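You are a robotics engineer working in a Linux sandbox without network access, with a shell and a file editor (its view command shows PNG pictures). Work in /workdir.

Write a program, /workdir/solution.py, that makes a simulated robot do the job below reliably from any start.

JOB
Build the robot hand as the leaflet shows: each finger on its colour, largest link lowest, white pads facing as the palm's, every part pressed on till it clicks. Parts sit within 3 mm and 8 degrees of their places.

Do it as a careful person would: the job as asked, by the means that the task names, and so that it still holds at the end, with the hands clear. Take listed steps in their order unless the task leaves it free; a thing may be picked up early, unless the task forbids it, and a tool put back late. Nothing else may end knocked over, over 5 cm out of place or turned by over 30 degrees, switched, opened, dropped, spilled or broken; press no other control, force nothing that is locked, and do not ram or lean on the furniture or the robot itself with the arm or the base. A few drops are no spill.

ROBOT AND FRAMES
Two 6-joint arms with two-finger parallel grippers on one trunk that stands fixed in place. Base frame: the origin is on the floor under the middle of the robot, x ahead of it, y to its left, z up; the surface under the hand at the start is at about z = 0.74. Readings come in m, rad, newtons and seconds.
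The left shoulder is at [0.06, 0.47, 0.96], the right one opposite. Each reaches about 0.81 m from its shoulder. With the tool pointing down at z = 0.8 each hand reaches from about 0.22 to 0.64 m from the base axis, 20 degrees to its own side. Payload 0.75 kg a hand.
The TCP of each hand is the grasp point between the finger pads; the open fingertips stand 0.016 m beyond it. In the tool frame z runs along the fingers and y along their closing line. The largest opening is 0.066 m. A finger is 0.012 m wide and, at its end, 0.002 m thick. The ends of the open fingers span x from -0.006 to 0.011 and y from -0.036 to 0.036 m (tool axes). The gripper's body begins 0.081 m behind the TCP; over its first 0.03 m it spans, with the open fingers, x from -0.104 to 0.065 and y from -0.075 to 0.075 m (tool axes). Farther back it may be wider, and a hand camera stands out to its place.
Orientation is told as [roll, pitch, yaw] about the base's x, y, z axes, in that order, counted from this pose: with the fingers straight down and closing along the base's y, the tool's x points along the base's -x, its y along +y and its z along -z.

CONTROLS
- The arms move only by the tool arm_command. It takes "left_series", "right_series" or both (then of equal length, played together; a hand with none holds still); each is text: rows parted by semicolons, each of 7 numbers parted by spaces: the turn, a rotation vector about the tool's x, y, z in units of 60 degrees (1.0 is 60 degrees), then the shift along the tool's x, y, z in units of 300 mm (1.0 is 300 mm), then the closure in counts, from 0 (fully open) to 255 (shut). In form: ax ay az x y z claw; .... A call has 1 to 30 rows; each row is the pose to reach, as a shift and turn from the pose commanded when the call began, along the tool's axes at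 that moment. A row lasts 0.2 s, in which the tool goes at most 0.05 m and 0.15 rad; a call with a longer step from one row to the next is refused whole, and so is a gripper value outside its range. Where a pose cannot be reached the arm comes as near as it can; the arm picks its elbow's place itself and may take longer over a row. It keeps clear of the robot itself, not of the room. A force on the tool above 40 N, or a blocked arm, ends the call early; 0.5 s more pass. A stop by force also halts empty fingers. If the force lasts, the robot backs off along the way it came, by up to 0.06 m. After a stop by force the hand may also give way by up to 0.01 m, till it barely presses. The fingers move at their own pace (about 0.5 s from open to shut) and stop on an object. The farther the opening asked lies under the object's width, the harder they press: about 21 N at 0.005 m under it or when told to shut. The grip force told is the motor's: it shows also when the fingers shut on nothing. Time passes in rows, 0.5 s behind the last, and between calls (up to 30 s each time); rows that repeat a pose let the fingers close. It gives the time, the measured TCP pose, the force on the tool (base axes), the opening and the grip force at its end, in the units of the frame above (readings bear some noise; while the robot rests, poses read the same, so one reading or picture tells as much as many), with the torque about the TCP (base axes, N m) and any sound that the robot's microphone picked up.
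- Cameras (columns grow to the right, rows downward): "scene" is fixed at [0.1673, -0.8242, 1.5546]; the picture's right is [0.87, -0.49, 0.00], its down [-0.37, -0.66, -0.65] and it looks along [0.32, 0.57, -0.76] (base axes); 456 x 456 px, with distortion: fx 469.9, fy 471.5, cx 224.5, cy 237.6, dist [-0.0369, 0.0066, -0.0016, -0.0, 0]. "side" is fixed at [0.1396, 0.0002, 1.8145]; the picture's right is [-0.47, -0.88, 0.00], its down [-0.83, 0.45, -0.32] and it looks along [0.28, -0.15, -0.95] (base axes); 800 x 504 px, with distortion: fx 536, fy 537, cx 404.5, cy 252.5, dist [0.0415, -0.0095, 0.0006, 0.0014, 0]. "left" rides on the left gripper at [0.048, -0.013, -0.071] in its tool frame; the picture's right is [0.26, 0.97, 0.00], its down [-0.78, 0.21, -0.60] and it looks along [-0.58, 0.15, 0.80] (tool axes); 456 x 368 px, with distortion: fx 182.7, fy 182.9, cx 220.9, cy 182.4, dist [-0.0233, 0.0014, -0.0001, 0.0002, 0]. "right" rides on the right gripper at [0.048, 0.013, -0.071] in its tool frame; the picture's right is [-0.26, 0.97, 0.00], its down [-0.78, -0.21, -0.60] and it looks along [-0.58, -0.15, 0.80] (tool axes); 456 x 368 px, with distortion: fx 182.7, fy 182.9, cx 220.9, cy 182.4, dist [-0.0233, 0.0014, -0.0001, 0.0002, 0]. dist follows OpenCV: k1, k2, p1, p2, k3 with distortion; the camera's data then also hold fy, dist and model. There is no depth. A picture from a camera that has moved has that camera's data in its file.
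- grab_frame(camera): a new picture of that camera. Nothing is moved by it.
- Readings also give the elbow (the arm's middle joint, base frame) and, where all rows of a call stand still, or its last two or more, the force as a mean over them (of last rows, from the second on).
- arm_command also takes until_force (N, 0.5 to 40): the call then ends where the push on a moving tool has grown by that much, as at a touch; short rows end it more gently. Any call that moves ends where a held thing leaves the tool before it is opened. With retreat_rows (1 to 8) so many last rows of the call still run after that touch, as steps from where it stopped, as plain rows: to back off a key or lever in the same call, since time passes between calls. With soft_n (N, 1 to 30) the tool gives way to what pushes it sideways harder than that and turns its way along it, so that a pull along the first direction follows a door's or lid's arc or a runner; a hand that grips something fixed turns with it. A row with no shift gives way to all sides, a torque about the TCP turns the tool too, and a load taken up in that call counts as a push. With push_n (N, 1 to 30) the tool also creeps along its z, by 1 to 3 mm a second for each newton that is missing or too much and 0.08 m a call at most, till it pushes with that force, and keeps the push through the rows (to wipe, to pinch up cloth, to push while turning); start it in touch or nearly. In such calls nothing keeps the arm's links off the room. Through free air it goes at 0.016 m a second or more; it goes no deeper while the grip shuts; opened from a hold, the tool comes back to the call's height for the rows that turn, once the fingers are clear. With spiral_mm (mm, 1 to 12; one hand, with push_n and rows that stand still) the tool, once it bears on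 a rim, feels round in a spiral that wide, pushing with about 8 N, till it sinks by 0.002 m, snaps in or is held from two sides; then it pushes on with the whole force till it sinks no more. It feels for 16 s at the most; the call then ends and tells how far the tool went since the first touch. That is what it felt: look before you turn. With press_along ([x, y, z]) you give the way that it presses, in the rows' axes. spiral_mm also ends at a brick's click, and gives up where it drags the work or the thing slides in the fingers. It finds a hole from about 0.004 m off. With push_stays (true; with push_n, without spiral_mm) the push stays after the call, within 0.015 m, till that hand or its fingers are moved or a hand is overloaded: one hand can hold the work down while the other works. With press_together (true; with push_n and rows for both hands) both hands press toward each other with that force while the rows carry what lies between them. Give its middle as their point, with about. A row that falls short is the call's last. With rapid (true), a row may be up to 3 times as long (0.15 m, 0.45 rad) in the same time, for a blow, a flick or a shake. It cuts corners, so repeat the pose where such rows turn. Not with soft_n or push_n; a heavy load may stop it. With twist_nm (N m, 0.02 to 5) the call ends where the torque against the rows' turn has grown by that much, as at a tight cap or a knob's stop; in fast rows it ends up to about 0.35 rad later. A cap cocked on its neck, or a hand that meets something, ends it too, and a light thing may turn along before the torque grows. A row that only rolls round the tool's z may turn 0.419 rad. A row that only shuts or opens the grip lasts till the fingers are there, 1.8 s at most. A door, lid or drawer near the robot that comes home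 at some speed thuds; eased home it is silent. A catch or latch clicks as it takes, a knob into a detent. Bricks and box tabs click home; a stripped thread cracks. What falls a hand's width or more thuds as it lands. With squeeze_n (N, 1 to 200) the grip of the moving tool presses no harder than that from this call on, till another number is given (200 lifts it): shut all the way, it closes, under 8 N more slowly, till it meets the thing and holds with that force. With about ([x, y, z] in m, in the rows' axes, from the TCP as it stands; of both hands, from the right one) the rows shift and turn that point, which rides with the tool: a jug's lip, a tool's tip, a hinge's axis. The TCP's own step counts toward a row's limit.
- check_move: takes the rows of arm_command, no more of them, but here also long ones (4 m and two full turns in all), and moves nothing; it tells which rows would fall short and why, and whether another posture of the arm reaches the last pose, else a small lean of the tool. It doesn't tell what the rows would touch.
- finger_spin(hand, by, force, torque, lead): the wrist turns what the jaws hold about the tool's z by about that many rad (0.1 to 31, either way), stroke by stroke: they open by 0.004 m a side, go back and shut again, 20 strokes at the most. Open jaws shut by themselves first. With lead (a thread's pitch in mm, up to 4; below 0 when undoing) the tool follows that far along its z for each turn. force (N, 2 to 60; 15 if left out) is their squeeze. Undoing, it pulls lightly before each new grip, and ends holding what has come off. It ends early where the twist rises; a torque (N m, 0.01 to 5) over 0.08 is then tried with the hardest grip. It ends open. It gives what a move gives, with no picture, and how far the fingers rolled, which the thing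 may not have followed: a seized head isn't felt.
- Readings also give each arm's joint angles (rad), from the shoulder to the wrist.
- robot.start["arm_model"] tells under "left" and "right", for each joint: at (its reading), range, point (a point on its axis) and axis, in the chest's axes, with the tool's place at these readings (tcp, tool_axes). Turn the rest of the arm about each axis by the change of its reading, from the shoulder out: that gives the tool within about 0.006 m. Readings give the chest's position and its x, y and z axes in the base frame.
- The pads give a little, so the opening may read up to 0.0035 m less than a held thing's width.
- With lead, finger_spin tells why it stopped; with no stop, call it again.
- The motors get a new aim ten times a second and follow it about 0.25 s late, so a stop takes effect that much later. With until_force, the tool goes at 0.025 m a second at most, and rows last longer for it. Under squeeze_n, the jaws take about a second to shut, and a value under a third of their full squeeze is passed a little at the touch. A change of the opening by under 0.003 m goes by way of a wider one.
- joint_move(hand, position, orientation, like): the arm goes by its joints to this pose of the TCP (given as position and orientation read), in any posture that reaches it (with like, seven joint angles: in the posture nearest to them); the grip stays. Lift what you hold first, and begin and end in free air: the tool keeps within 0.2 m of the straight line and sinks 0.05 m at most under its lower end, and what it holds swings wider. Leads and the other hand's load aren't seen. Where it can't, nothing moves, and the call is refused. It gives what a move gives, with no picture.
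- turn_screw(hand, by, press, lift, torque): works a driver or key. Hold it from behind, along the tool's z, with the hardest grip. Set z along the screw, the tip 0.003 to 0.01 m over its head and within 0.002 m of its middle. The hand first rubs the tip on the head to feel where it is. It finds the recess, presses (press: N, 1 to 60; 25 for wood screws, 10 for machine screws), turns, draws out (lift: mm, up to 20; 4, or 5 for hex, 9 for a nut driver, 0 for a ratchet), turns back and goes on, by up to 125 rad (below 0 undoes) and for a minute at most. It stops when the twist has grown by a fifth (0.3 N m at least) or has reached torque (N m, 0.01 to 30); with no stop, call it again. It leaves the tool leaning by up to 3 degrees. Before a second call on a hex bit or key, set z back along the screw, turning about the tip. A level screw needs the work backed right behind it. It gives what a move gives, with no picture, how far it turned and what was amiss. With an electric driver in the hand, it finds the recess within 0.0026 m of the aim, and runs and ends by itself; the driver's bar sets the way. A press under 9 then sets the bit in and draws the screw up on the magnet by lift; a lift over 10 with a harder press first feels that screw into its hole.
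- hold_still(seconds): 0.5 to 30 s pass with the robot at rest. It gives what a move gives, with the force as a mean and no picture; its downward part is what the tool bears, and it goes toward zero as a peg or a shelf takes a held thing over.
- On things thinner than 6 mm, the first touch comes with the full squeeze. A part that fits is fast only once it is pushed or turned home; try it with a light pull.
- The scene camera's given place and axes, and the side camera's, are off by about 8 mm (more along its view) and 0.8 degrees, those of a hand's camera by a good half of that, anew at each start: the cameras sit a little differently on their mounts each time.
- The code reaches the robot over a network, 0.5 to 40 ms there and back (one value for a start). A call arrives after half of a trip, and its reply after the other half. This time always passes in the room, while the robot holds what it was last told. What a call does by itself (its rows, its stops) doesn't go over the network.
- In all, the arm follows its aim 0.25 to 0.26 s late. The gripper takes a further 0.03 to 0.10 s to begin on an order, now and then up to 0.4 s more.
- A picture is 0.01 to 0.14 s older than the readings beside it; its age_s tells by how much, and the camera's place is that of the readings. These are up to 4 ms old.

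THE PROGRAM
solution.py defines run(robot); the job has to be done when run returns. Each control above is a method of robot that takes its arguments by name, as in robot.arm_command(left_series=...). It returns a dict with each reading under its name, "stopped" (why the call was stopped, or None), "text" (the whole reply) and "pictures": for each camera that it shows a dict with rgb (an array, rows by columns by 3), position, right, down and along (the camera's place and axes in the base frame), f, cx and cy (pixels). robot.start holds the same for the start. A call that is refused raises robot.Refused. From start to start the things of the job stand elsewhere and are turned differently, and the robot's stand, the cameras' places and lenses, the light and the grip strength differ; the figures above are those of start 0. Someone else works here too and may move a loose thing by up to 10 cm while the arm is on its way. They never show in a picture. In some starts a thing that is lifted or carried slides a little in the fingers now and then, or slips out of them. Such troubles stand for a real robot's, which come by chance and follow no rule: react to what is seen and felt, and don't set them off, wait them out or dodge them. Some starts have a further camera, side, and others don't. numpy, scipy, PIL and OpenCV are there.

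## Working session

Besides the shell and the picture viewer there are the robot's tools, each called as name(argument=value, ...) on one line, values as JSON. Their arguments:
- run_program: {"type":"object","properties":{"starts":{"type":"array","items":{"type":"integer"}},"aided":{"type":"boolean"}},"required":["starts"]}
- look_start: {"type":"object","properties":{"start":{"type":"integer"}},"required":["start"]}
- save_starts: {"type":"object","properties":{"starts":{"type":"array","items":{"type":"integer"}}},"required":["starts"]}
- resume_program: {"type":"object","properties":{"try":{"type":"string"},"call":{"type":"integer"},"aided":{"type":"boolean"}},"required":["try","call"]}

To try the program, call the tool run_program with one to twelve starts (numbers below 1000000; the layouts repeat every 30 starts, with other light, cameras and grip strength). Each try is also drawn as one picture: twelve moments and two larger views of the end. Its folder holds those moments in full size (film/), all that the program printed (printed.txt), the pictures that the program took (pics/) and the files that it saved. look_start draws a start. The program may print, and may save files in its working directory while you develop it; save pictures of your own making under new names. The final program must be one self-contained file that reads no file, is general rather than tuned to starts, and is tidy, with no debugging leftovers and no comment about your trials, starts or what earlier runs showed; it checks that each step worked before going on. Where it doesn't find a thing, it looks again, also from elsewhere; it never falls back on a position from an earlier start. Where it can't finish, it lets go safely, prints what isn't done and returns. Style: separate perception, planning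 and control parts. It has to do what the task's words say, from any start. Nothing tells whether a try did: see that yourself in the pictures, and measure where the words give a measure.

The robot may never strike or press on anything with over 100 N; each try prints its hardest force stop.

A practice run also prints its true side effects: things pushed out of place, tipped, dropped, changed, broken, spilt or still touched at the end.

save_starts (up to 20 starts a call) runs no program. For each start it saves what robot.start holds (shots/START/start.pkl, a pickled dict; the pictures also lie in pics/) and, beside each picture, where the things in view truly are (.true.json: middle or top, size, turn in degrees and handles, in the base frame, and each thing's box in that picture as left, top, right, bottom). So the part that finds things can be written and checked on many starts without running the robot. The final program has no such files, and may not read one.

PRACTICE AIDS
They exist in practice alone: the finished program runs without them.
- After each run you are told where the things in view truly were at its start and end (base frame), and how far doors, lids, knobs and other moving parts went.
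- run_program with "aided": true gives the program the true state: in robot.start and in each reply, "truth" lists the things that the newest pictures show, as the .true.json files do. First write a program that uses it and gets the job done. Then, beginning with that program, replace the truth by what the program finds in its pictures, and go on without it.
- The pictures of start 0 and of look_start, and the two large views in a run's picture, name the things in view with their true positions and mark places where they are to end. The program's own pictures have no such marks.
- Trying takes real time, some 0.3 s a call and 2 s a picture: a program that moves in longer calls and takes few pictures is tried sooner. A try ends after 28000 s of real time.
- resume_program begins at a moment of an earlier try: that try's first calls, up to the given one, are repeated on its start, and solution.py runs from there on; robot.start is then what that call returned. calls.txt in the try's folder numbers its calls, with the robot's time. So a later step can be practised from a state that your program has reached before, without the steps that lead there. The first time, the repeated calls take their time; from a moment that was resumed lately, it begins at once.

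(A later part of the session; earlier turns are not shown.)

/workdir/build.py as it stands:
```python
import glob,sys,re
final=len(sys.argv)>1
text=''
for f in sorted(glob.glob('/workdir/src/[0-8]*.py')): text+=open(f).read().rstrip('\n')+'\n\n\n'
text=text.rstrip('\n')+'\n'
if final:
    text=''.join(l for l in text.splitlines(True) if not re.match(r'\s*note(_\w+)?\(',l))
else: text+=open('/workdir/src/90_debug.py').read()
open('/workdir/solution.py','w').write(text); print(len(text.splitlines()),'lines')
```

View /workdir/runs/019_start2/film.png

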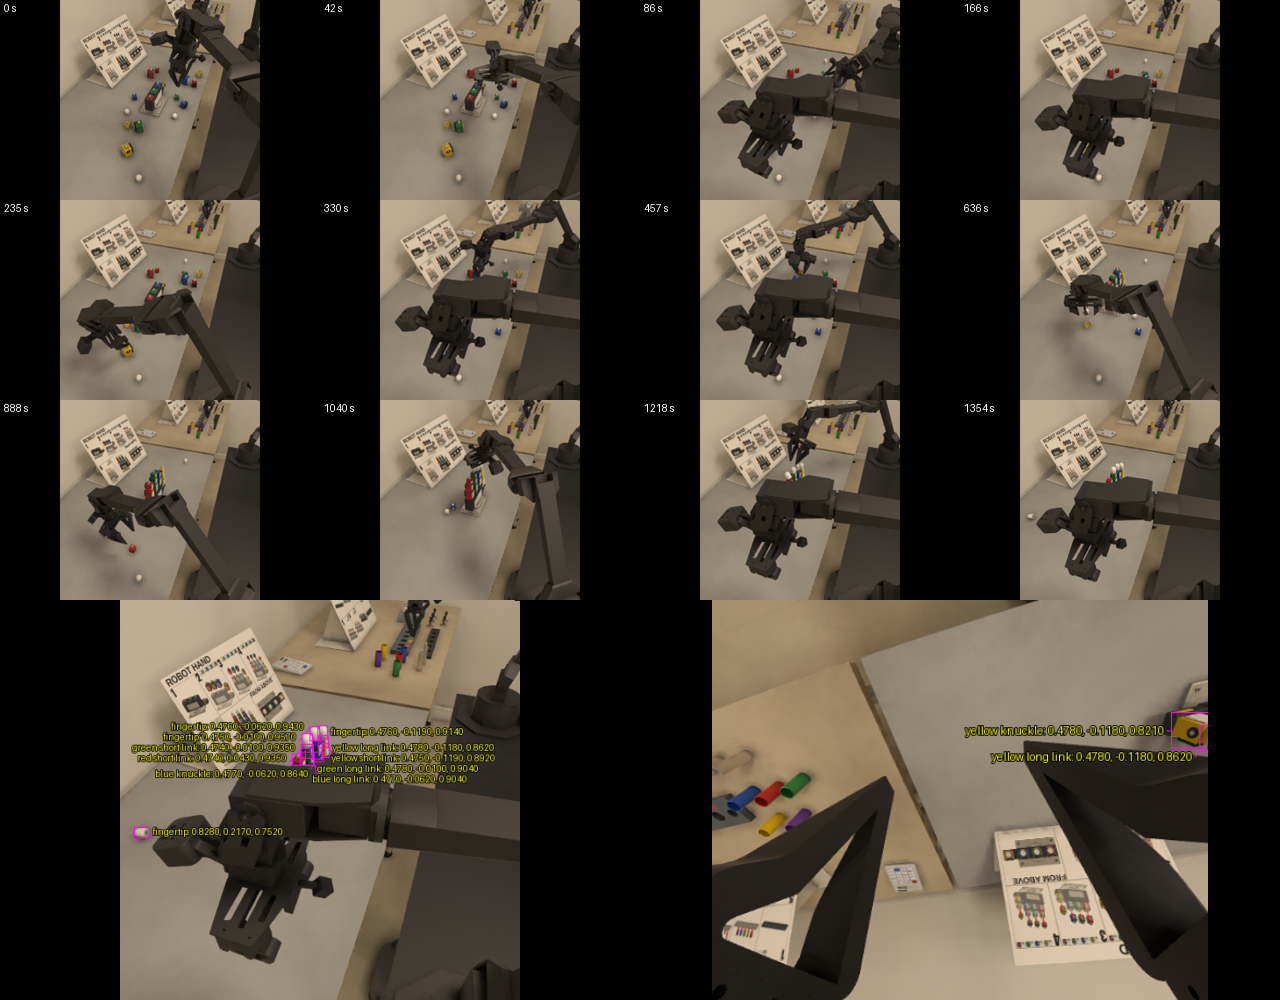

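```bash
cd /workdir && python build.py && wc -l src/*.py solution.py && cat src/60_job.py
```

```text
2252 lines
   154 src/10_geometry.py
   191 src/20_models.py
   559 src/30_perception.py
   120 src/35_bench.py
   432 src/40_planning.py
   189 src/50_control.py
   532 src/60_job.py
    67 src/90_debug.py
  2252 solution.py
  4496 total
# ======================================================================================================================
# The job
# ======================================================================================================================

PARKED = {side: backward(side, frame((0.33, y, 1.06), DOWN)) for side, y in zip(SIDES, (0.5, -0.5))}
STEPS_PER_LAYER, PROBES = 36, 7
RIM = PEG - 0.0005      # how high over its seat a part bears on the top of the peg
SURE_VOTES = 16
STRAIGHT, TOLERANCE = 0.0018, 0.003     # how far beside its place a fingertip is left, and how far it may be


class Impasse(Exception):
    """The job cannot be finished."""


class Job:
    def __init__(self, robot):
        self.arms = {side: Arm(robot, side) for side in SIDES}
        self.bench = None
        self.sightings = []
        self.setbacks = collections.Counter()

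    # ---- Getting about -----------------------------------------------------------------------------------------------

    def obstacles(self):
        return Obstacles(self.bench.bodies() if self.bench else [(unseen_shape(), np.eye(4))])

    def travel(self, arm, posture):
        load, arm.bias = (arm.part.shape, arm.held) if arm.part else None, arm.bias / 3
        arm.follow(route(arm.side, arm.joints, posture, max(arm.gap, arm.opening), self.obstacles(), load))

    def is_parked(self, arm):
        return np.abs(arm.joints - PARKED[arm.side]).max() < 0.2

    def park(self, arm):
        if not self.is_parked(arm):
            self.travel(arm, PARKED[arm.side])

    def go(self, arm, posture):
        """Takes the arm to a posture, with the other arm out of its way."""
        for other in self.arms.values():
            if other is not arm:
                self.park(other)
        self.travel(arm, posture)

    # ---- Looking -----------------------------------------------------------------------------------------------------

    def look_at(self, target, distances, slope=25 * DEGREE, bearing=None):
        """Brings a camera to see the target, at about this slope from the upright. Gives the arm, or None."""
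        options = []
        for arm in self.arms.values():
            postures, eyes = viewpoints(arm.side, target, distances)
            sights = unit(eyes - target)
            costs = (strain(postures) + 0.3 * np.abs(postures - arm.joints).max(1) + 0.3 * self.is_parked(arm)
                     + 2 * np.abs(np.arccos(sights[:, 2]) - slope) + 3 * length(eyes - target))
            if bearing is not None:
                costs -= 4 * np.abs(sights @ bearing)
            options += zip(costs, itertools.repeat(arm), postures, eyes)
        obstacles = self.obstacles()
        screens = [body for body in self.bench.bodies() if length(body[1][:3, 3] - target) > 0.04] if self.bench else []
        for _, arm, posture, eye in sorted(options, key=lambda option: option[0])[:250]:
            hidden = cast(screens, eye, unit(target - eye)[None])[0][0] < length(target - eye) - 0.02
            if not hidden and obstacles.room(arm.side, posture, OPEN_GAP) > 0.025:
                arm.opening = OPEN_GAP
                self.go(arm, posture)
                return arm
        return None

    def observe(self, arm):
        view = arm.view()
        return view, self.bench.observe(view, arm.bodies)

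    def shoot_palm(self, arm, shots):
        """Takes a picture for the survey. Gives the palm's pose if it shows the palm."""
        picture = arm.picture()
        if arm.mount_share < 0.97:
            mount, share = find_eye(picture, arm.side, arm.gap)
            if share > arm.mount_share:
                arm.eye, arm.mount, arm.mount_share = mount, mount, share
        view = View(picture, arm.tool @ arm.eye)
        palm = find_palm(view, arm.jaws)
        shots.append((arm, arm.reading, view, palm is not None))
        if palm is not None:
            self.sightings.append(Sighting(arm.side, arm.reading, inverse(view.camera) @ palm, palm_shape().centre))
        return palm

    def circle_palm(self):
        """Finds the palm, and looks at it from many sides with both hands. Gives the shots."""
        shots = []
        for y, x in itertools.product((-0.05, 0.15, -0.25, 0.35, -0.45), (0.42, 0.32)):
            arm = self.look_at(np.array([x, y, TABLE + 0.06]), (0.3, 0.38))
            palm = self.shoot_palm(arm, shots) if arm else None
            if palm is not None:
                break
        else:
            raise Impasse("the palm is not to be seen")
        obstacles = self.obstacles()
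        for arm in sorted(self.arms.values(), key=self.is_parked):
            postures, _ = viewpoints(arm.side, apply(palm, palm_shape().centre), (0.24, 0.32))
            postures = postures[[obstacles.room(arm.side, posture, OPEN_GAP) > 0.025 for posture in postures]]
            for posture in spread_out(postures, 8):
                self.go(arm, posture)
                self.shoot_palm(arm, shots)
        return shots

    def survey(self):
        """Finds the cameras' mounts, the palm, the joints' zero errors, the leaflet and the parts."""
        def posed(arm, reading, view, _):
            tool = forward(arm.side, reading + arm.errors)
            view.camera = tool @ arm.eye
            return view, [(jaws_shape(round(OPEN_GAP * 1000)), tool)]

        for arm in self.arms.values():
            arm.synchronise()
        shots = self.circle_palm()
        palm, middle = self.calibrate(), palm_shape().centre
        for arm, reading, *rest in [shot for shot in shots if not shot[3]]:
            view, hand = posed(arm, reading, *rest)
            motion, share = find_assembly(view, [(palm_shape(), palm)], hand, apply(palm, middle), 0.012)
            if share > 0.6 and view.inside(view.project(apply(palm, middle))):
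                self.sightings.append(Sighting(arm.side, reading, inverse(view.camera) @ motion @ palm, middle))
        palm = self.calibrate()
        for aside in (-0.25, 0.25, 0, None):
            views = [posed(*shot) for shot in shots]
            masks = [(view, view.open_mask(hand + [(palm_shape(), palm)])) for view, hand in views]
            leaflet = find_leaflet(masks, palm)
            if leaflet is not None or aside is None:
                break
            arm = self.look_at(palm[:3, 3] + (0.2, aside, 0), (0.34, 0.42), 45 * DEGREE)
            if arm:
                self.shoot_palm(arm, shots)
        self.bench = Bench(palm, leaflet)
        for view, hand in views:
            self.bench.observe(view, hand)
        self.search(lambda: self.bench.complete(3), palm[:3, 3])
        note_bench(self, "survey")

    def calibrate(self):
        errors, eyes, palm = calibrate(self.sightings, {side: arm.mount for side, arm in self.arms.items()})
        for side, arm in self.arms.items():
            arm.errors, arm.eye = errors[side], eyes[side]
        if self.bench:
            self.bench.move_palm(palm)
        note_calibration(self, palm)
        return palm

    def search(self, found, near):
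        """Looks at the places on the table that have not been sighted, the nearest first, till found() holds."""
        bench = self.bench
        while not found() and not bench.sighted.all():
            cell = np.where(bench.sighted, np.inf, length(bench.cells - near)).argmin()
            bench.sighted[cell], place = True, bench.cells[cell]
            covered = min(shape.clearance(apply(inverse(pose), [place]))[0] for shape, pose in bench.fixtures) < 0.01
            arm = None if covered else self.look_at(place, (0.26, 0.34))
            if arm:
                self.observe(arm)

    def study(self, part):
        """Looks at a part slantwise from two sides, to tell for sure what it is and how it rests."""
        looks, bearing = [], part.pose[:3, 1 if part.upright else 2]
        for _ in range(2):
            arm = self.look_at(part.centre, (0.15, 0.19, 0.25), 45 * DEGREE, bearing)
            if arm is None:
                break
            view, mask = self.observe(arm)
            if part not in self.bench.loose:
                return
            looks.append((view, mask, [arm.jaws] + self.bench.bodies(but=part)))
            bearing = unit(np.cross(Z, view.eye - part.centre))
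        if looks:
            identify(looks, part)
        part.doubtful, part.studied = False, True
        note("studied", str(part), 1000 * part.centre, part.upright, part.votes)

    def look_in_hand(self, arm, view, others):
        """Finds how the part sits in the jaws now."""
        pose, share = find_in_hand(view, *arm.bodies, others, not arm.grasp.square)
        note_in_hand(arm, pose, share)
        if share > 0.4:
            arm.held = inverse(arm.tool) @ pose
        arm.grasp = grasp_in_hand(arm.grasp, arm.part.kind, arm.held)

    def look_at_seat(self, arm, seat):
        """Finds how the part sits in the jaws, and where its seat is: by all that is built, then by its support."""
        bench, view = self.bench, arm.view()
        offset, share = find_assembly(view, bench.assembly, arm.bodies, seat[:3, 3])
        note("assembly", share, 1000 * (offset @ seat - seat)[:3, 3], np.degrees(turn_of(offset[:3, :3])))
        if share > 0.7:
            point = apply(inverse(bench.palm), seat[:3, 3])
            self.sightings.append(Sighting(arm.side, arm.reading, inverse(view.camera) @ offset @ bench.palm, point))
        bodies = moved(bench.assembly, offset)
        self.look_in_hand(arm, view, bodies)
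        below = [i for i, part in enumerate(bench.seated, 1) if length((part.pose - seat)[:2, 3]) < 0.02]
        if below:
            lean, share = fit(view, [bodies.pop(below[-1])], arm.bodies + bodies, shift=(0.003, 0.003, 0.001),
                              turn=(0.025, 0.025, 0.015), reach=6, pivot=seat[:3, 3])
            note("support", share, 1000 * (lean @ offset @ seat - offset @ seat)[:3, 3])
            offset = lean @ offset if share > 0.6 else offset
        return frame(apply(offset, seat[:3, 3]), turned(Z * turn_of(offset[:3, :3])[2]) @ seat[:3, :3])

    def inspect(self):
        """Looks at the hand slantwise from several sides, and finds how each finger leans."""
        bench, looks = self.bench, []
        fingers = [bench.finger(colour) for colour in COLOURS]
        for bearing in (X + Y, X - Y, Y):
            arm = self.look_at(apply(bench.palm, (0.025, 0, 0.13)), (0.2, 0.25, 0.3), 55 * DEGREE, unit(bearing))
            if arm:
                view = arm.view()
                leans = find_leans(view, bench.assembly[0], [[part.body for part in its] for its in fingers], arm.bodies)
                looks.append([(view.eye, *lean) for lean in leans])
        for colour, finger, its_looks in zip(COLOURS, fingers, zip(*looks)):
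            bench.lean(colour, joint_shift(finger[-1].centre, its_looks))
            note_lean(self, colour, its_looks)

    # ---- Handling a part ---------------------------------------------------------------------------------------------

    def plan(self, part, colour, later=None, keep=None, held=None):
        def surcharge(grasp):
            return self.setbacks[grasp] + 0.2 * self.is_parked(self.arms[grasp.side]) - 0.6 * (grasp is keep)

        return plan(self.bench, part, seat_of(self.bench.palm, colour, part.kind), surcharge, held, later)

    def approach(self, part, colour, step, later):
        """Hovers over the part and plans anew from what the camera shows, till the plan holds. Gives it, or None."""
        name = str(part)
        for _ in range(4):
            arm = self.arms[step.grasp.side]
            posture = backward(arm.side, hovering(step.source @ step.grasp.tool))
            arm.opening = OPEN_GAP if self.obstacles().room(arm.side, posture, OPEN_GAP) > 0.008 else step.grasp.gap
            self.go(arm, posture)
            part.weight *= 0.3
            view, mask = self.observe(arm)
            if part not in self.bench.loose or str(part) != name:
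                return None
            share = examine(view, mask, part, [arm.jaws] + self.bench.bodies(but=part))
            unsure = part.upright and part.kind is not FINGERTIP and part.votes[1:].max() > -SURE_VOTES
            if part.doubtful or not part.studied and (unsure or share < 0.5):
                note("doubt", name, part.doubtful, unsure, share)
                self.study(part)
                return None
            if share < 0.3:
                self.setbacks[step.grasp] += 1
            else:
                part.weight = max(part.weight, 20 * share)
            step = self.plan(part, colour, later, keep=step.grasp)
            if step is None:
                return None
            off = inverse(arm.tool) @ hovering(step.source @ step.grasp.tool)
            near = step.grasp.side == arm.side and length(off[:3, 3]) < 0.025 and length(turn_of(off[:3, :3])) < 0.3
            if share >= 0.3 and near:
                return step
        return None

    def pick(self, arm, part, step):
        grip = step.source @ step.grasp.tool
        note_step(self, part, step)
        top = apply(part.pose, part.shape.corners)[:, 2].max() - apply(grip, PINCH)[2]
        arm.opening = step.grasp.gap
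        arm.come_down(raised(grip, max(top - 0.006, 0.015)), 0.0025)
        arm.move(grip, GENTLE, free=False)
        note_state(arm, "grip", grip, PINCH)
        if arm.miss(grip)[2] > 0.006:
            raise Mishap("the jaws came down on something")
        arm.set_jaws(0)
        if not step.grasp.width - 0.0035 < arm.gap < step.grasp.span + 0.002:
            raise Mishap("the jaws did not meet the part's width")
        self.bench.loose.remove(part)
        arm.part, arm.grasp, arm.held = part, step.grasp, inverse(arm.tool) @ step.source
        arm.held[1, 3] = inverse(step.grasp.tool)[1, 3]
        arm.move(raised(grip, HOVER))

    def let_go(self, arm, height):
        arm.relax()
        arm.part = None
        arm.set_jaws(arm.grasp.gap)
        arm.move(raised(arm.tool, height))

    def put_down(self, arm, spot):
        part, goal = arm.part, spot @ inverse(arm.held)
        arm.move(raised(goal, 0.01))
        arm.move(raised(goal, -0.002), GENTLE, free=False)
        note_state(arm, "down", goal, arm.held[:3, 3])
        part.pose = resting(part.kind, spot[:3, :3], apply(arm.tool @ arm.held, part.shape.centre))
        part.doubtful, part.studied = not part.upright, False
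        self.bench.loose.append(part)
        self.let_go(arm, HOVER)

    def seat(self, arm, seat, seen):
        """Feels for the peg round the place where the seat was seen, till the part clicks on. Whether it did."""
        part, tried, rim = arm.part, [], None
        for _ in range(PROBES):
            goal, foot = seen @ inverse(arm.held), arm.held[:3, 3]
            if rim is not None:
                ray = unit(arm.tool[:3, :3] @ (arm.eye[:3, 3] - foot))
                rise = np.clip(apply(rim, foot)[2] - seen[2, 3] - RIM, -0.004, 0.004)
                aim = next_aim(seen[:3, 3] + rise * ray / max(ray[2], 0.7), [apply(tool, foot) for tool in tried])
                goal = frame(aim - seen[:3, 3]) @ goal
                note("retry", 1000 * rise, 1000 * (aim - seen[:3, 3]))
            if arm.press_on(goal):
                part.pose = seat
                self.bench.seated.append(part)
                self.let_go(arm, PEEP)
                return True
            rim = arm.tool
            tried.append(goal)
            arm.move(raised(goal, 0.022))
            seen = self.look_at_seat(arm, seat)
            if not arm.grasp.square:
                break
        arm.move(raised(arm.tool, PEEP))
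        return False

    def deliver(self, arm, colour, step, later=None):
        """Brings the held part to the step's target; to another, if it has slid, won't click or the spot is taken."""
        part = arm.part
        for _ in range(6):
            if step is None:
                break
            goal = step.target @ inverse(arm.held)
            self.go(arm, backward(arm.side, raised(goal, PEEP) if step.final else hovering(goal)))
            if step.final:
                seen = self.look_at_seat(arm, step.target)
                if not has_slid(step.grasp, arm.grasp):
                    if self.seat(arm, step.target, seen):
                        return
                    self.setbacks[step.grasp] += 1
                    arm.grasp.square = False
            else:
                view = arm.view()
                self.look_in_hand(arm, view, self.bench.bodies())
                self.bench.observe(view, arm.bodies)
                if not has_slid(step.grasp, arm.grasp) and self.obstacles().clearance(part.shape, step.target) > 0.015:
                    return self.put_down(arm, step.target)
            step = self.plan(part, colour, later, held=arm.grasp)
            note("replanned", step and (step.final, step.cost))
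        raise Mishap("there is no place for the held part")

    def carry(self, part, colour, step, later=None):
        """Takes the part one step further."""
        step = self.approach(part, colour, step, later)
        if step:
            arm = self.arms[step.grasp.side]
            try:
                self.pick(arm, part, step)
            except Mishap:
                self.setbacks[step.grasp] += 1
                part.doubtful = True
                raise
            self.deliver(arm, colour, step, later)

    def straighten(self, colour):
        """Takes a leaning finger by its tip, brings it upright and presses it down."""
        bench, tip = self.bench, self.bench.finger(colour)[-1]
        others = Obstacles([body for body in bench.bodies() if body[1] is not tip.pose])
        stances = Stances(square_grasps(tip.kind), alike(tip.kind, tip.pose), others, PEEP)
        step = best_step(stances.charged(lambda grasp: self.setbacks[grasp]), stances)
        if step is None:
            return
        arm, grip, shift = self.arms[step.grasp.side], step.source @ step.grasp.tool, -bench.offset_of(colour)
        note_step(self, tip, step)
        self.setbacks[step.grasp] += 0.5
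        arm.opening = step.grasp.gap
        self.go(arm, backward(arm.side, raised(grip, PEEP)))
        offset, share = find_assembly(arm.view(), bench.assembly, arm.bodies, tip.centre)
        note("assembly", share, 1000 * (apply(offset, tip.centre) - tip.centre), 1000 * shift)
        grip = frame(apply(offset, tip.centre) - tip.centre) @ grip
        arm.come_down(grip, 0.0012)
        arm.set_jaws(0)
        arm.move(frame(shift) @ grip, GENTLE, free=False)
        note_state(arm, "shifted", grip, PINCH)
        arm.press(FLATTEN)
        note_state(arm, "pressed", grip, PINCH)
        bench.lean(colour, shift)
        arm.grasp = step.grasp
        self.let_go(arm, PEEP)

    def recover(self):
        """After a mishap: frees the arms, and stands down the part that one may still hold."""
        for arm in self.arms.values():
            if arm.part and arm.gap < arm.grasp.width - 0.008:
                self.bench.lost_at[str(arm.part)], arm.part = arm.tool[:3, 3], None
            if arm.part is None and arm.opening == 0:
                arm.opening = min(arm.gap + 2 * JAW_SPARE, OPEN_GAP) if arm.gap > 0.015 else OPEN_GAP / 2
            if not self.is_parked(arm):
                arm.set_jaws(arm.opening)
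                arm.move(raised(arm.tool, 0.04), free=False)
                arm.synchronise()
        if self.bench:
            self.bench.tumbled = True
        for arm in self.arms.values():
            if arm.part:
                arm.grasp = dataclasses.replace(arm.grasp, square=False)
                colour = self.bench.fingers_for(arm.part)[0]
                self.deliver(arm, colour, self.plan(arm.part, colour, held=arm.grasp))

    def attempt(self, task, *arguments):
        """Does a task; after a mishap, brings the arms back into a state from which work can go on."""
        for action in [functools.partial(task, *arguments)] + [self.recover] * 4:
            try:
                return action()
            except Mishap as mishap:
                note("MISHAP", mishap)
                last = mishap
        raise Impasse(last)

    # ---- The order of work -------------------------------------------------------------------------------------------

    def make_room(self):
        """Moves away one part that the growing fingers would put out of reach. Whether there was none."""
        bench = self.bench
        for part in sorted(bench.wanted(), key=lambda part: -part.weight):
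            if length(part.centre - bench.palm[:3, 3]) > 0.3:
                continue
            later, now = obstacles_at_turn_of(bench, part), Obstacles(bench.bodies(but=part))
            cost = taking_cost(part, later, square_grasps(part.kind))
            if cost > 2.5 and cost >= taking_cost(part, now, square_grasps(part.kind)) + 1:
                note("room", str(part), 1000 * part.centre, float(cost), float(part.weight))
                colour = bench.fingers_for(part)[0]
                step = self.plan(part, colour, later)
                if step:
                    self.carry(part, colour, step, later)
                    return False
                if not part.studied:
                    self.study(part)
                    return False
        return True

    def clear_round(self, part):
        """Moves away the nearest loose part that can be taken, if one is near. Whether one was."""
        bench = self.bench
        for other in sorted(bench.wanted(), key=lambda other: length(other.centre - part.centre)):
            if other is not part and length(other.centre - part.centre) < 0.14:
                colour, later = bench.fingers_for(other)[0], Obstacles(bench.bodies(but=other))
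                step = self.plan(other, colour, later)
                if step:
                    self.carry(other, colour, step, later)
                    return True
        return False

    def advance(self, kind):
        """Does the next thing for this layer."""
        bench = self.bench
        for colour in bench.open_seats(kind):
            steps = [(self.plan(part, colour), part) for part in bench.candidates(kind, colour)]
            steps = [(step, part) for step, part in steps if step]
            if steps:
                step, part = min(steps, key=lambda pair: pair[0].cost)
                return self.study(part) if part.doubtful else self.carry(part, colour, step)
            if not bench.candidates(kind, colour):
                return self.look_for(kind, colour)
        stuck = [part for part in bench.wanted() if part.kind is kind]
        for part in stuck:
            if not part.studied:
                return self.study(part)
        if not any(self.clear_round(part) for part in stuck):
            min(stuck, key=lambda part: part.weight).hopeless = True

    def look_for(self, kind, colour):
        """Searches the table for a part that is missing; then has a closer look at all that might be it."""
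        bench, name = self.bench, str(Part(kind, colour, None))
        bench.sighted[:], bench.tumbled = False, True
        self.search(lambda: bench.candidates(kind, colour), bench.lost_at.get(name, bench.palm[:3, 3]))
        for part in list(bench.loose):
            alike_in_colour = part.colour == (WHITE if kind is FINGERTIP else colour)
            if alike_in_colour and part in bench.loose and not bench.candidates(kind, colour):
                part.hopeless = False
                self.study(part)
        if not bench.candidates(kind, colour):
            self.setbacks[name] += 1
            if self.setbacks[name] > 1:
                raise Impasse(f"no {name} is to be found within reach")

    def build_layer(self, kind):
        for _ in range(STEPS_PER_LAYER // 3):
            if self.attempt(self.make_room):
                break
        for _ in range(STEPS_PER_LAYER):
            if self.bench.open_seats(kind):
                self.attempt(self.advance, kind)
        if self.bench.open_seats(kind):
            raise Impasse(f"not every {kind.name} would go on")
        self.calibrate()
        note_bench(self, kind.name)

    def true_up(self):
        """Checks the finished hand, and straightens the fingers that lean."""
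        for rounds_left in (3, 2, 1, 0):
            self.attempt(self.inspect)
            offsets = {colour: length(self.bench.offset_of(colour)) for colour in COLOURS}
            leaning = [colour for colour in COLOURS if offsets[colour] > (STRAIGHT if rounds_left else TOLERANCE)]
            if not leaning:
                return
            for colour in leaning if rounds_left else []:
                self.attempt(self.straighten, colour)
        raise Impasse(f"the {COLOURS[leaning[0]]} finger leans")

    def build(self):
        for _ in range(3):
            if self.bench is None:
                self.attempt(self.survey)
        if self.bench is None:
            raise Impasse("the arms are hindered in looking round")
        for kind in LAYERS:
            self.build_layer(kind)
        self.true_up()

    def finish(self):
        """Leaves the hands empty and clear of the work."""
        for arm in sorted(self.arms.values(), key=lambda arm: arm.part is None):
            if arm.part:
                with contextlib.suppress(Mishap):
                    arm.lower_to_touch()
                with contextlib.suppress(Mishap):
                    self.let_go(arm, HOVER)
            for _ in range(2):
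                with contextlib.suppress(Mishap, Impasse):
                    self.attempt(self.park, arm)

    def undone(self):
        """The parts that are not on the hand."""
        return [f"{COLOURS[colour]} {kind.name}" for kind in LAYERS
                for colour in (self.bench.open_seats(kind) if self.bench else COLOURS)]


def run(robot):
    job = Job(robot)
    try:
        job.build()
        print("The hand is built.")
    except Impasse as impasse:
        print(f"Not done: {impasse}. Parts that are not on the hand: {', '.join(job.undone()) or 'none'}.")
    job.finish()
```

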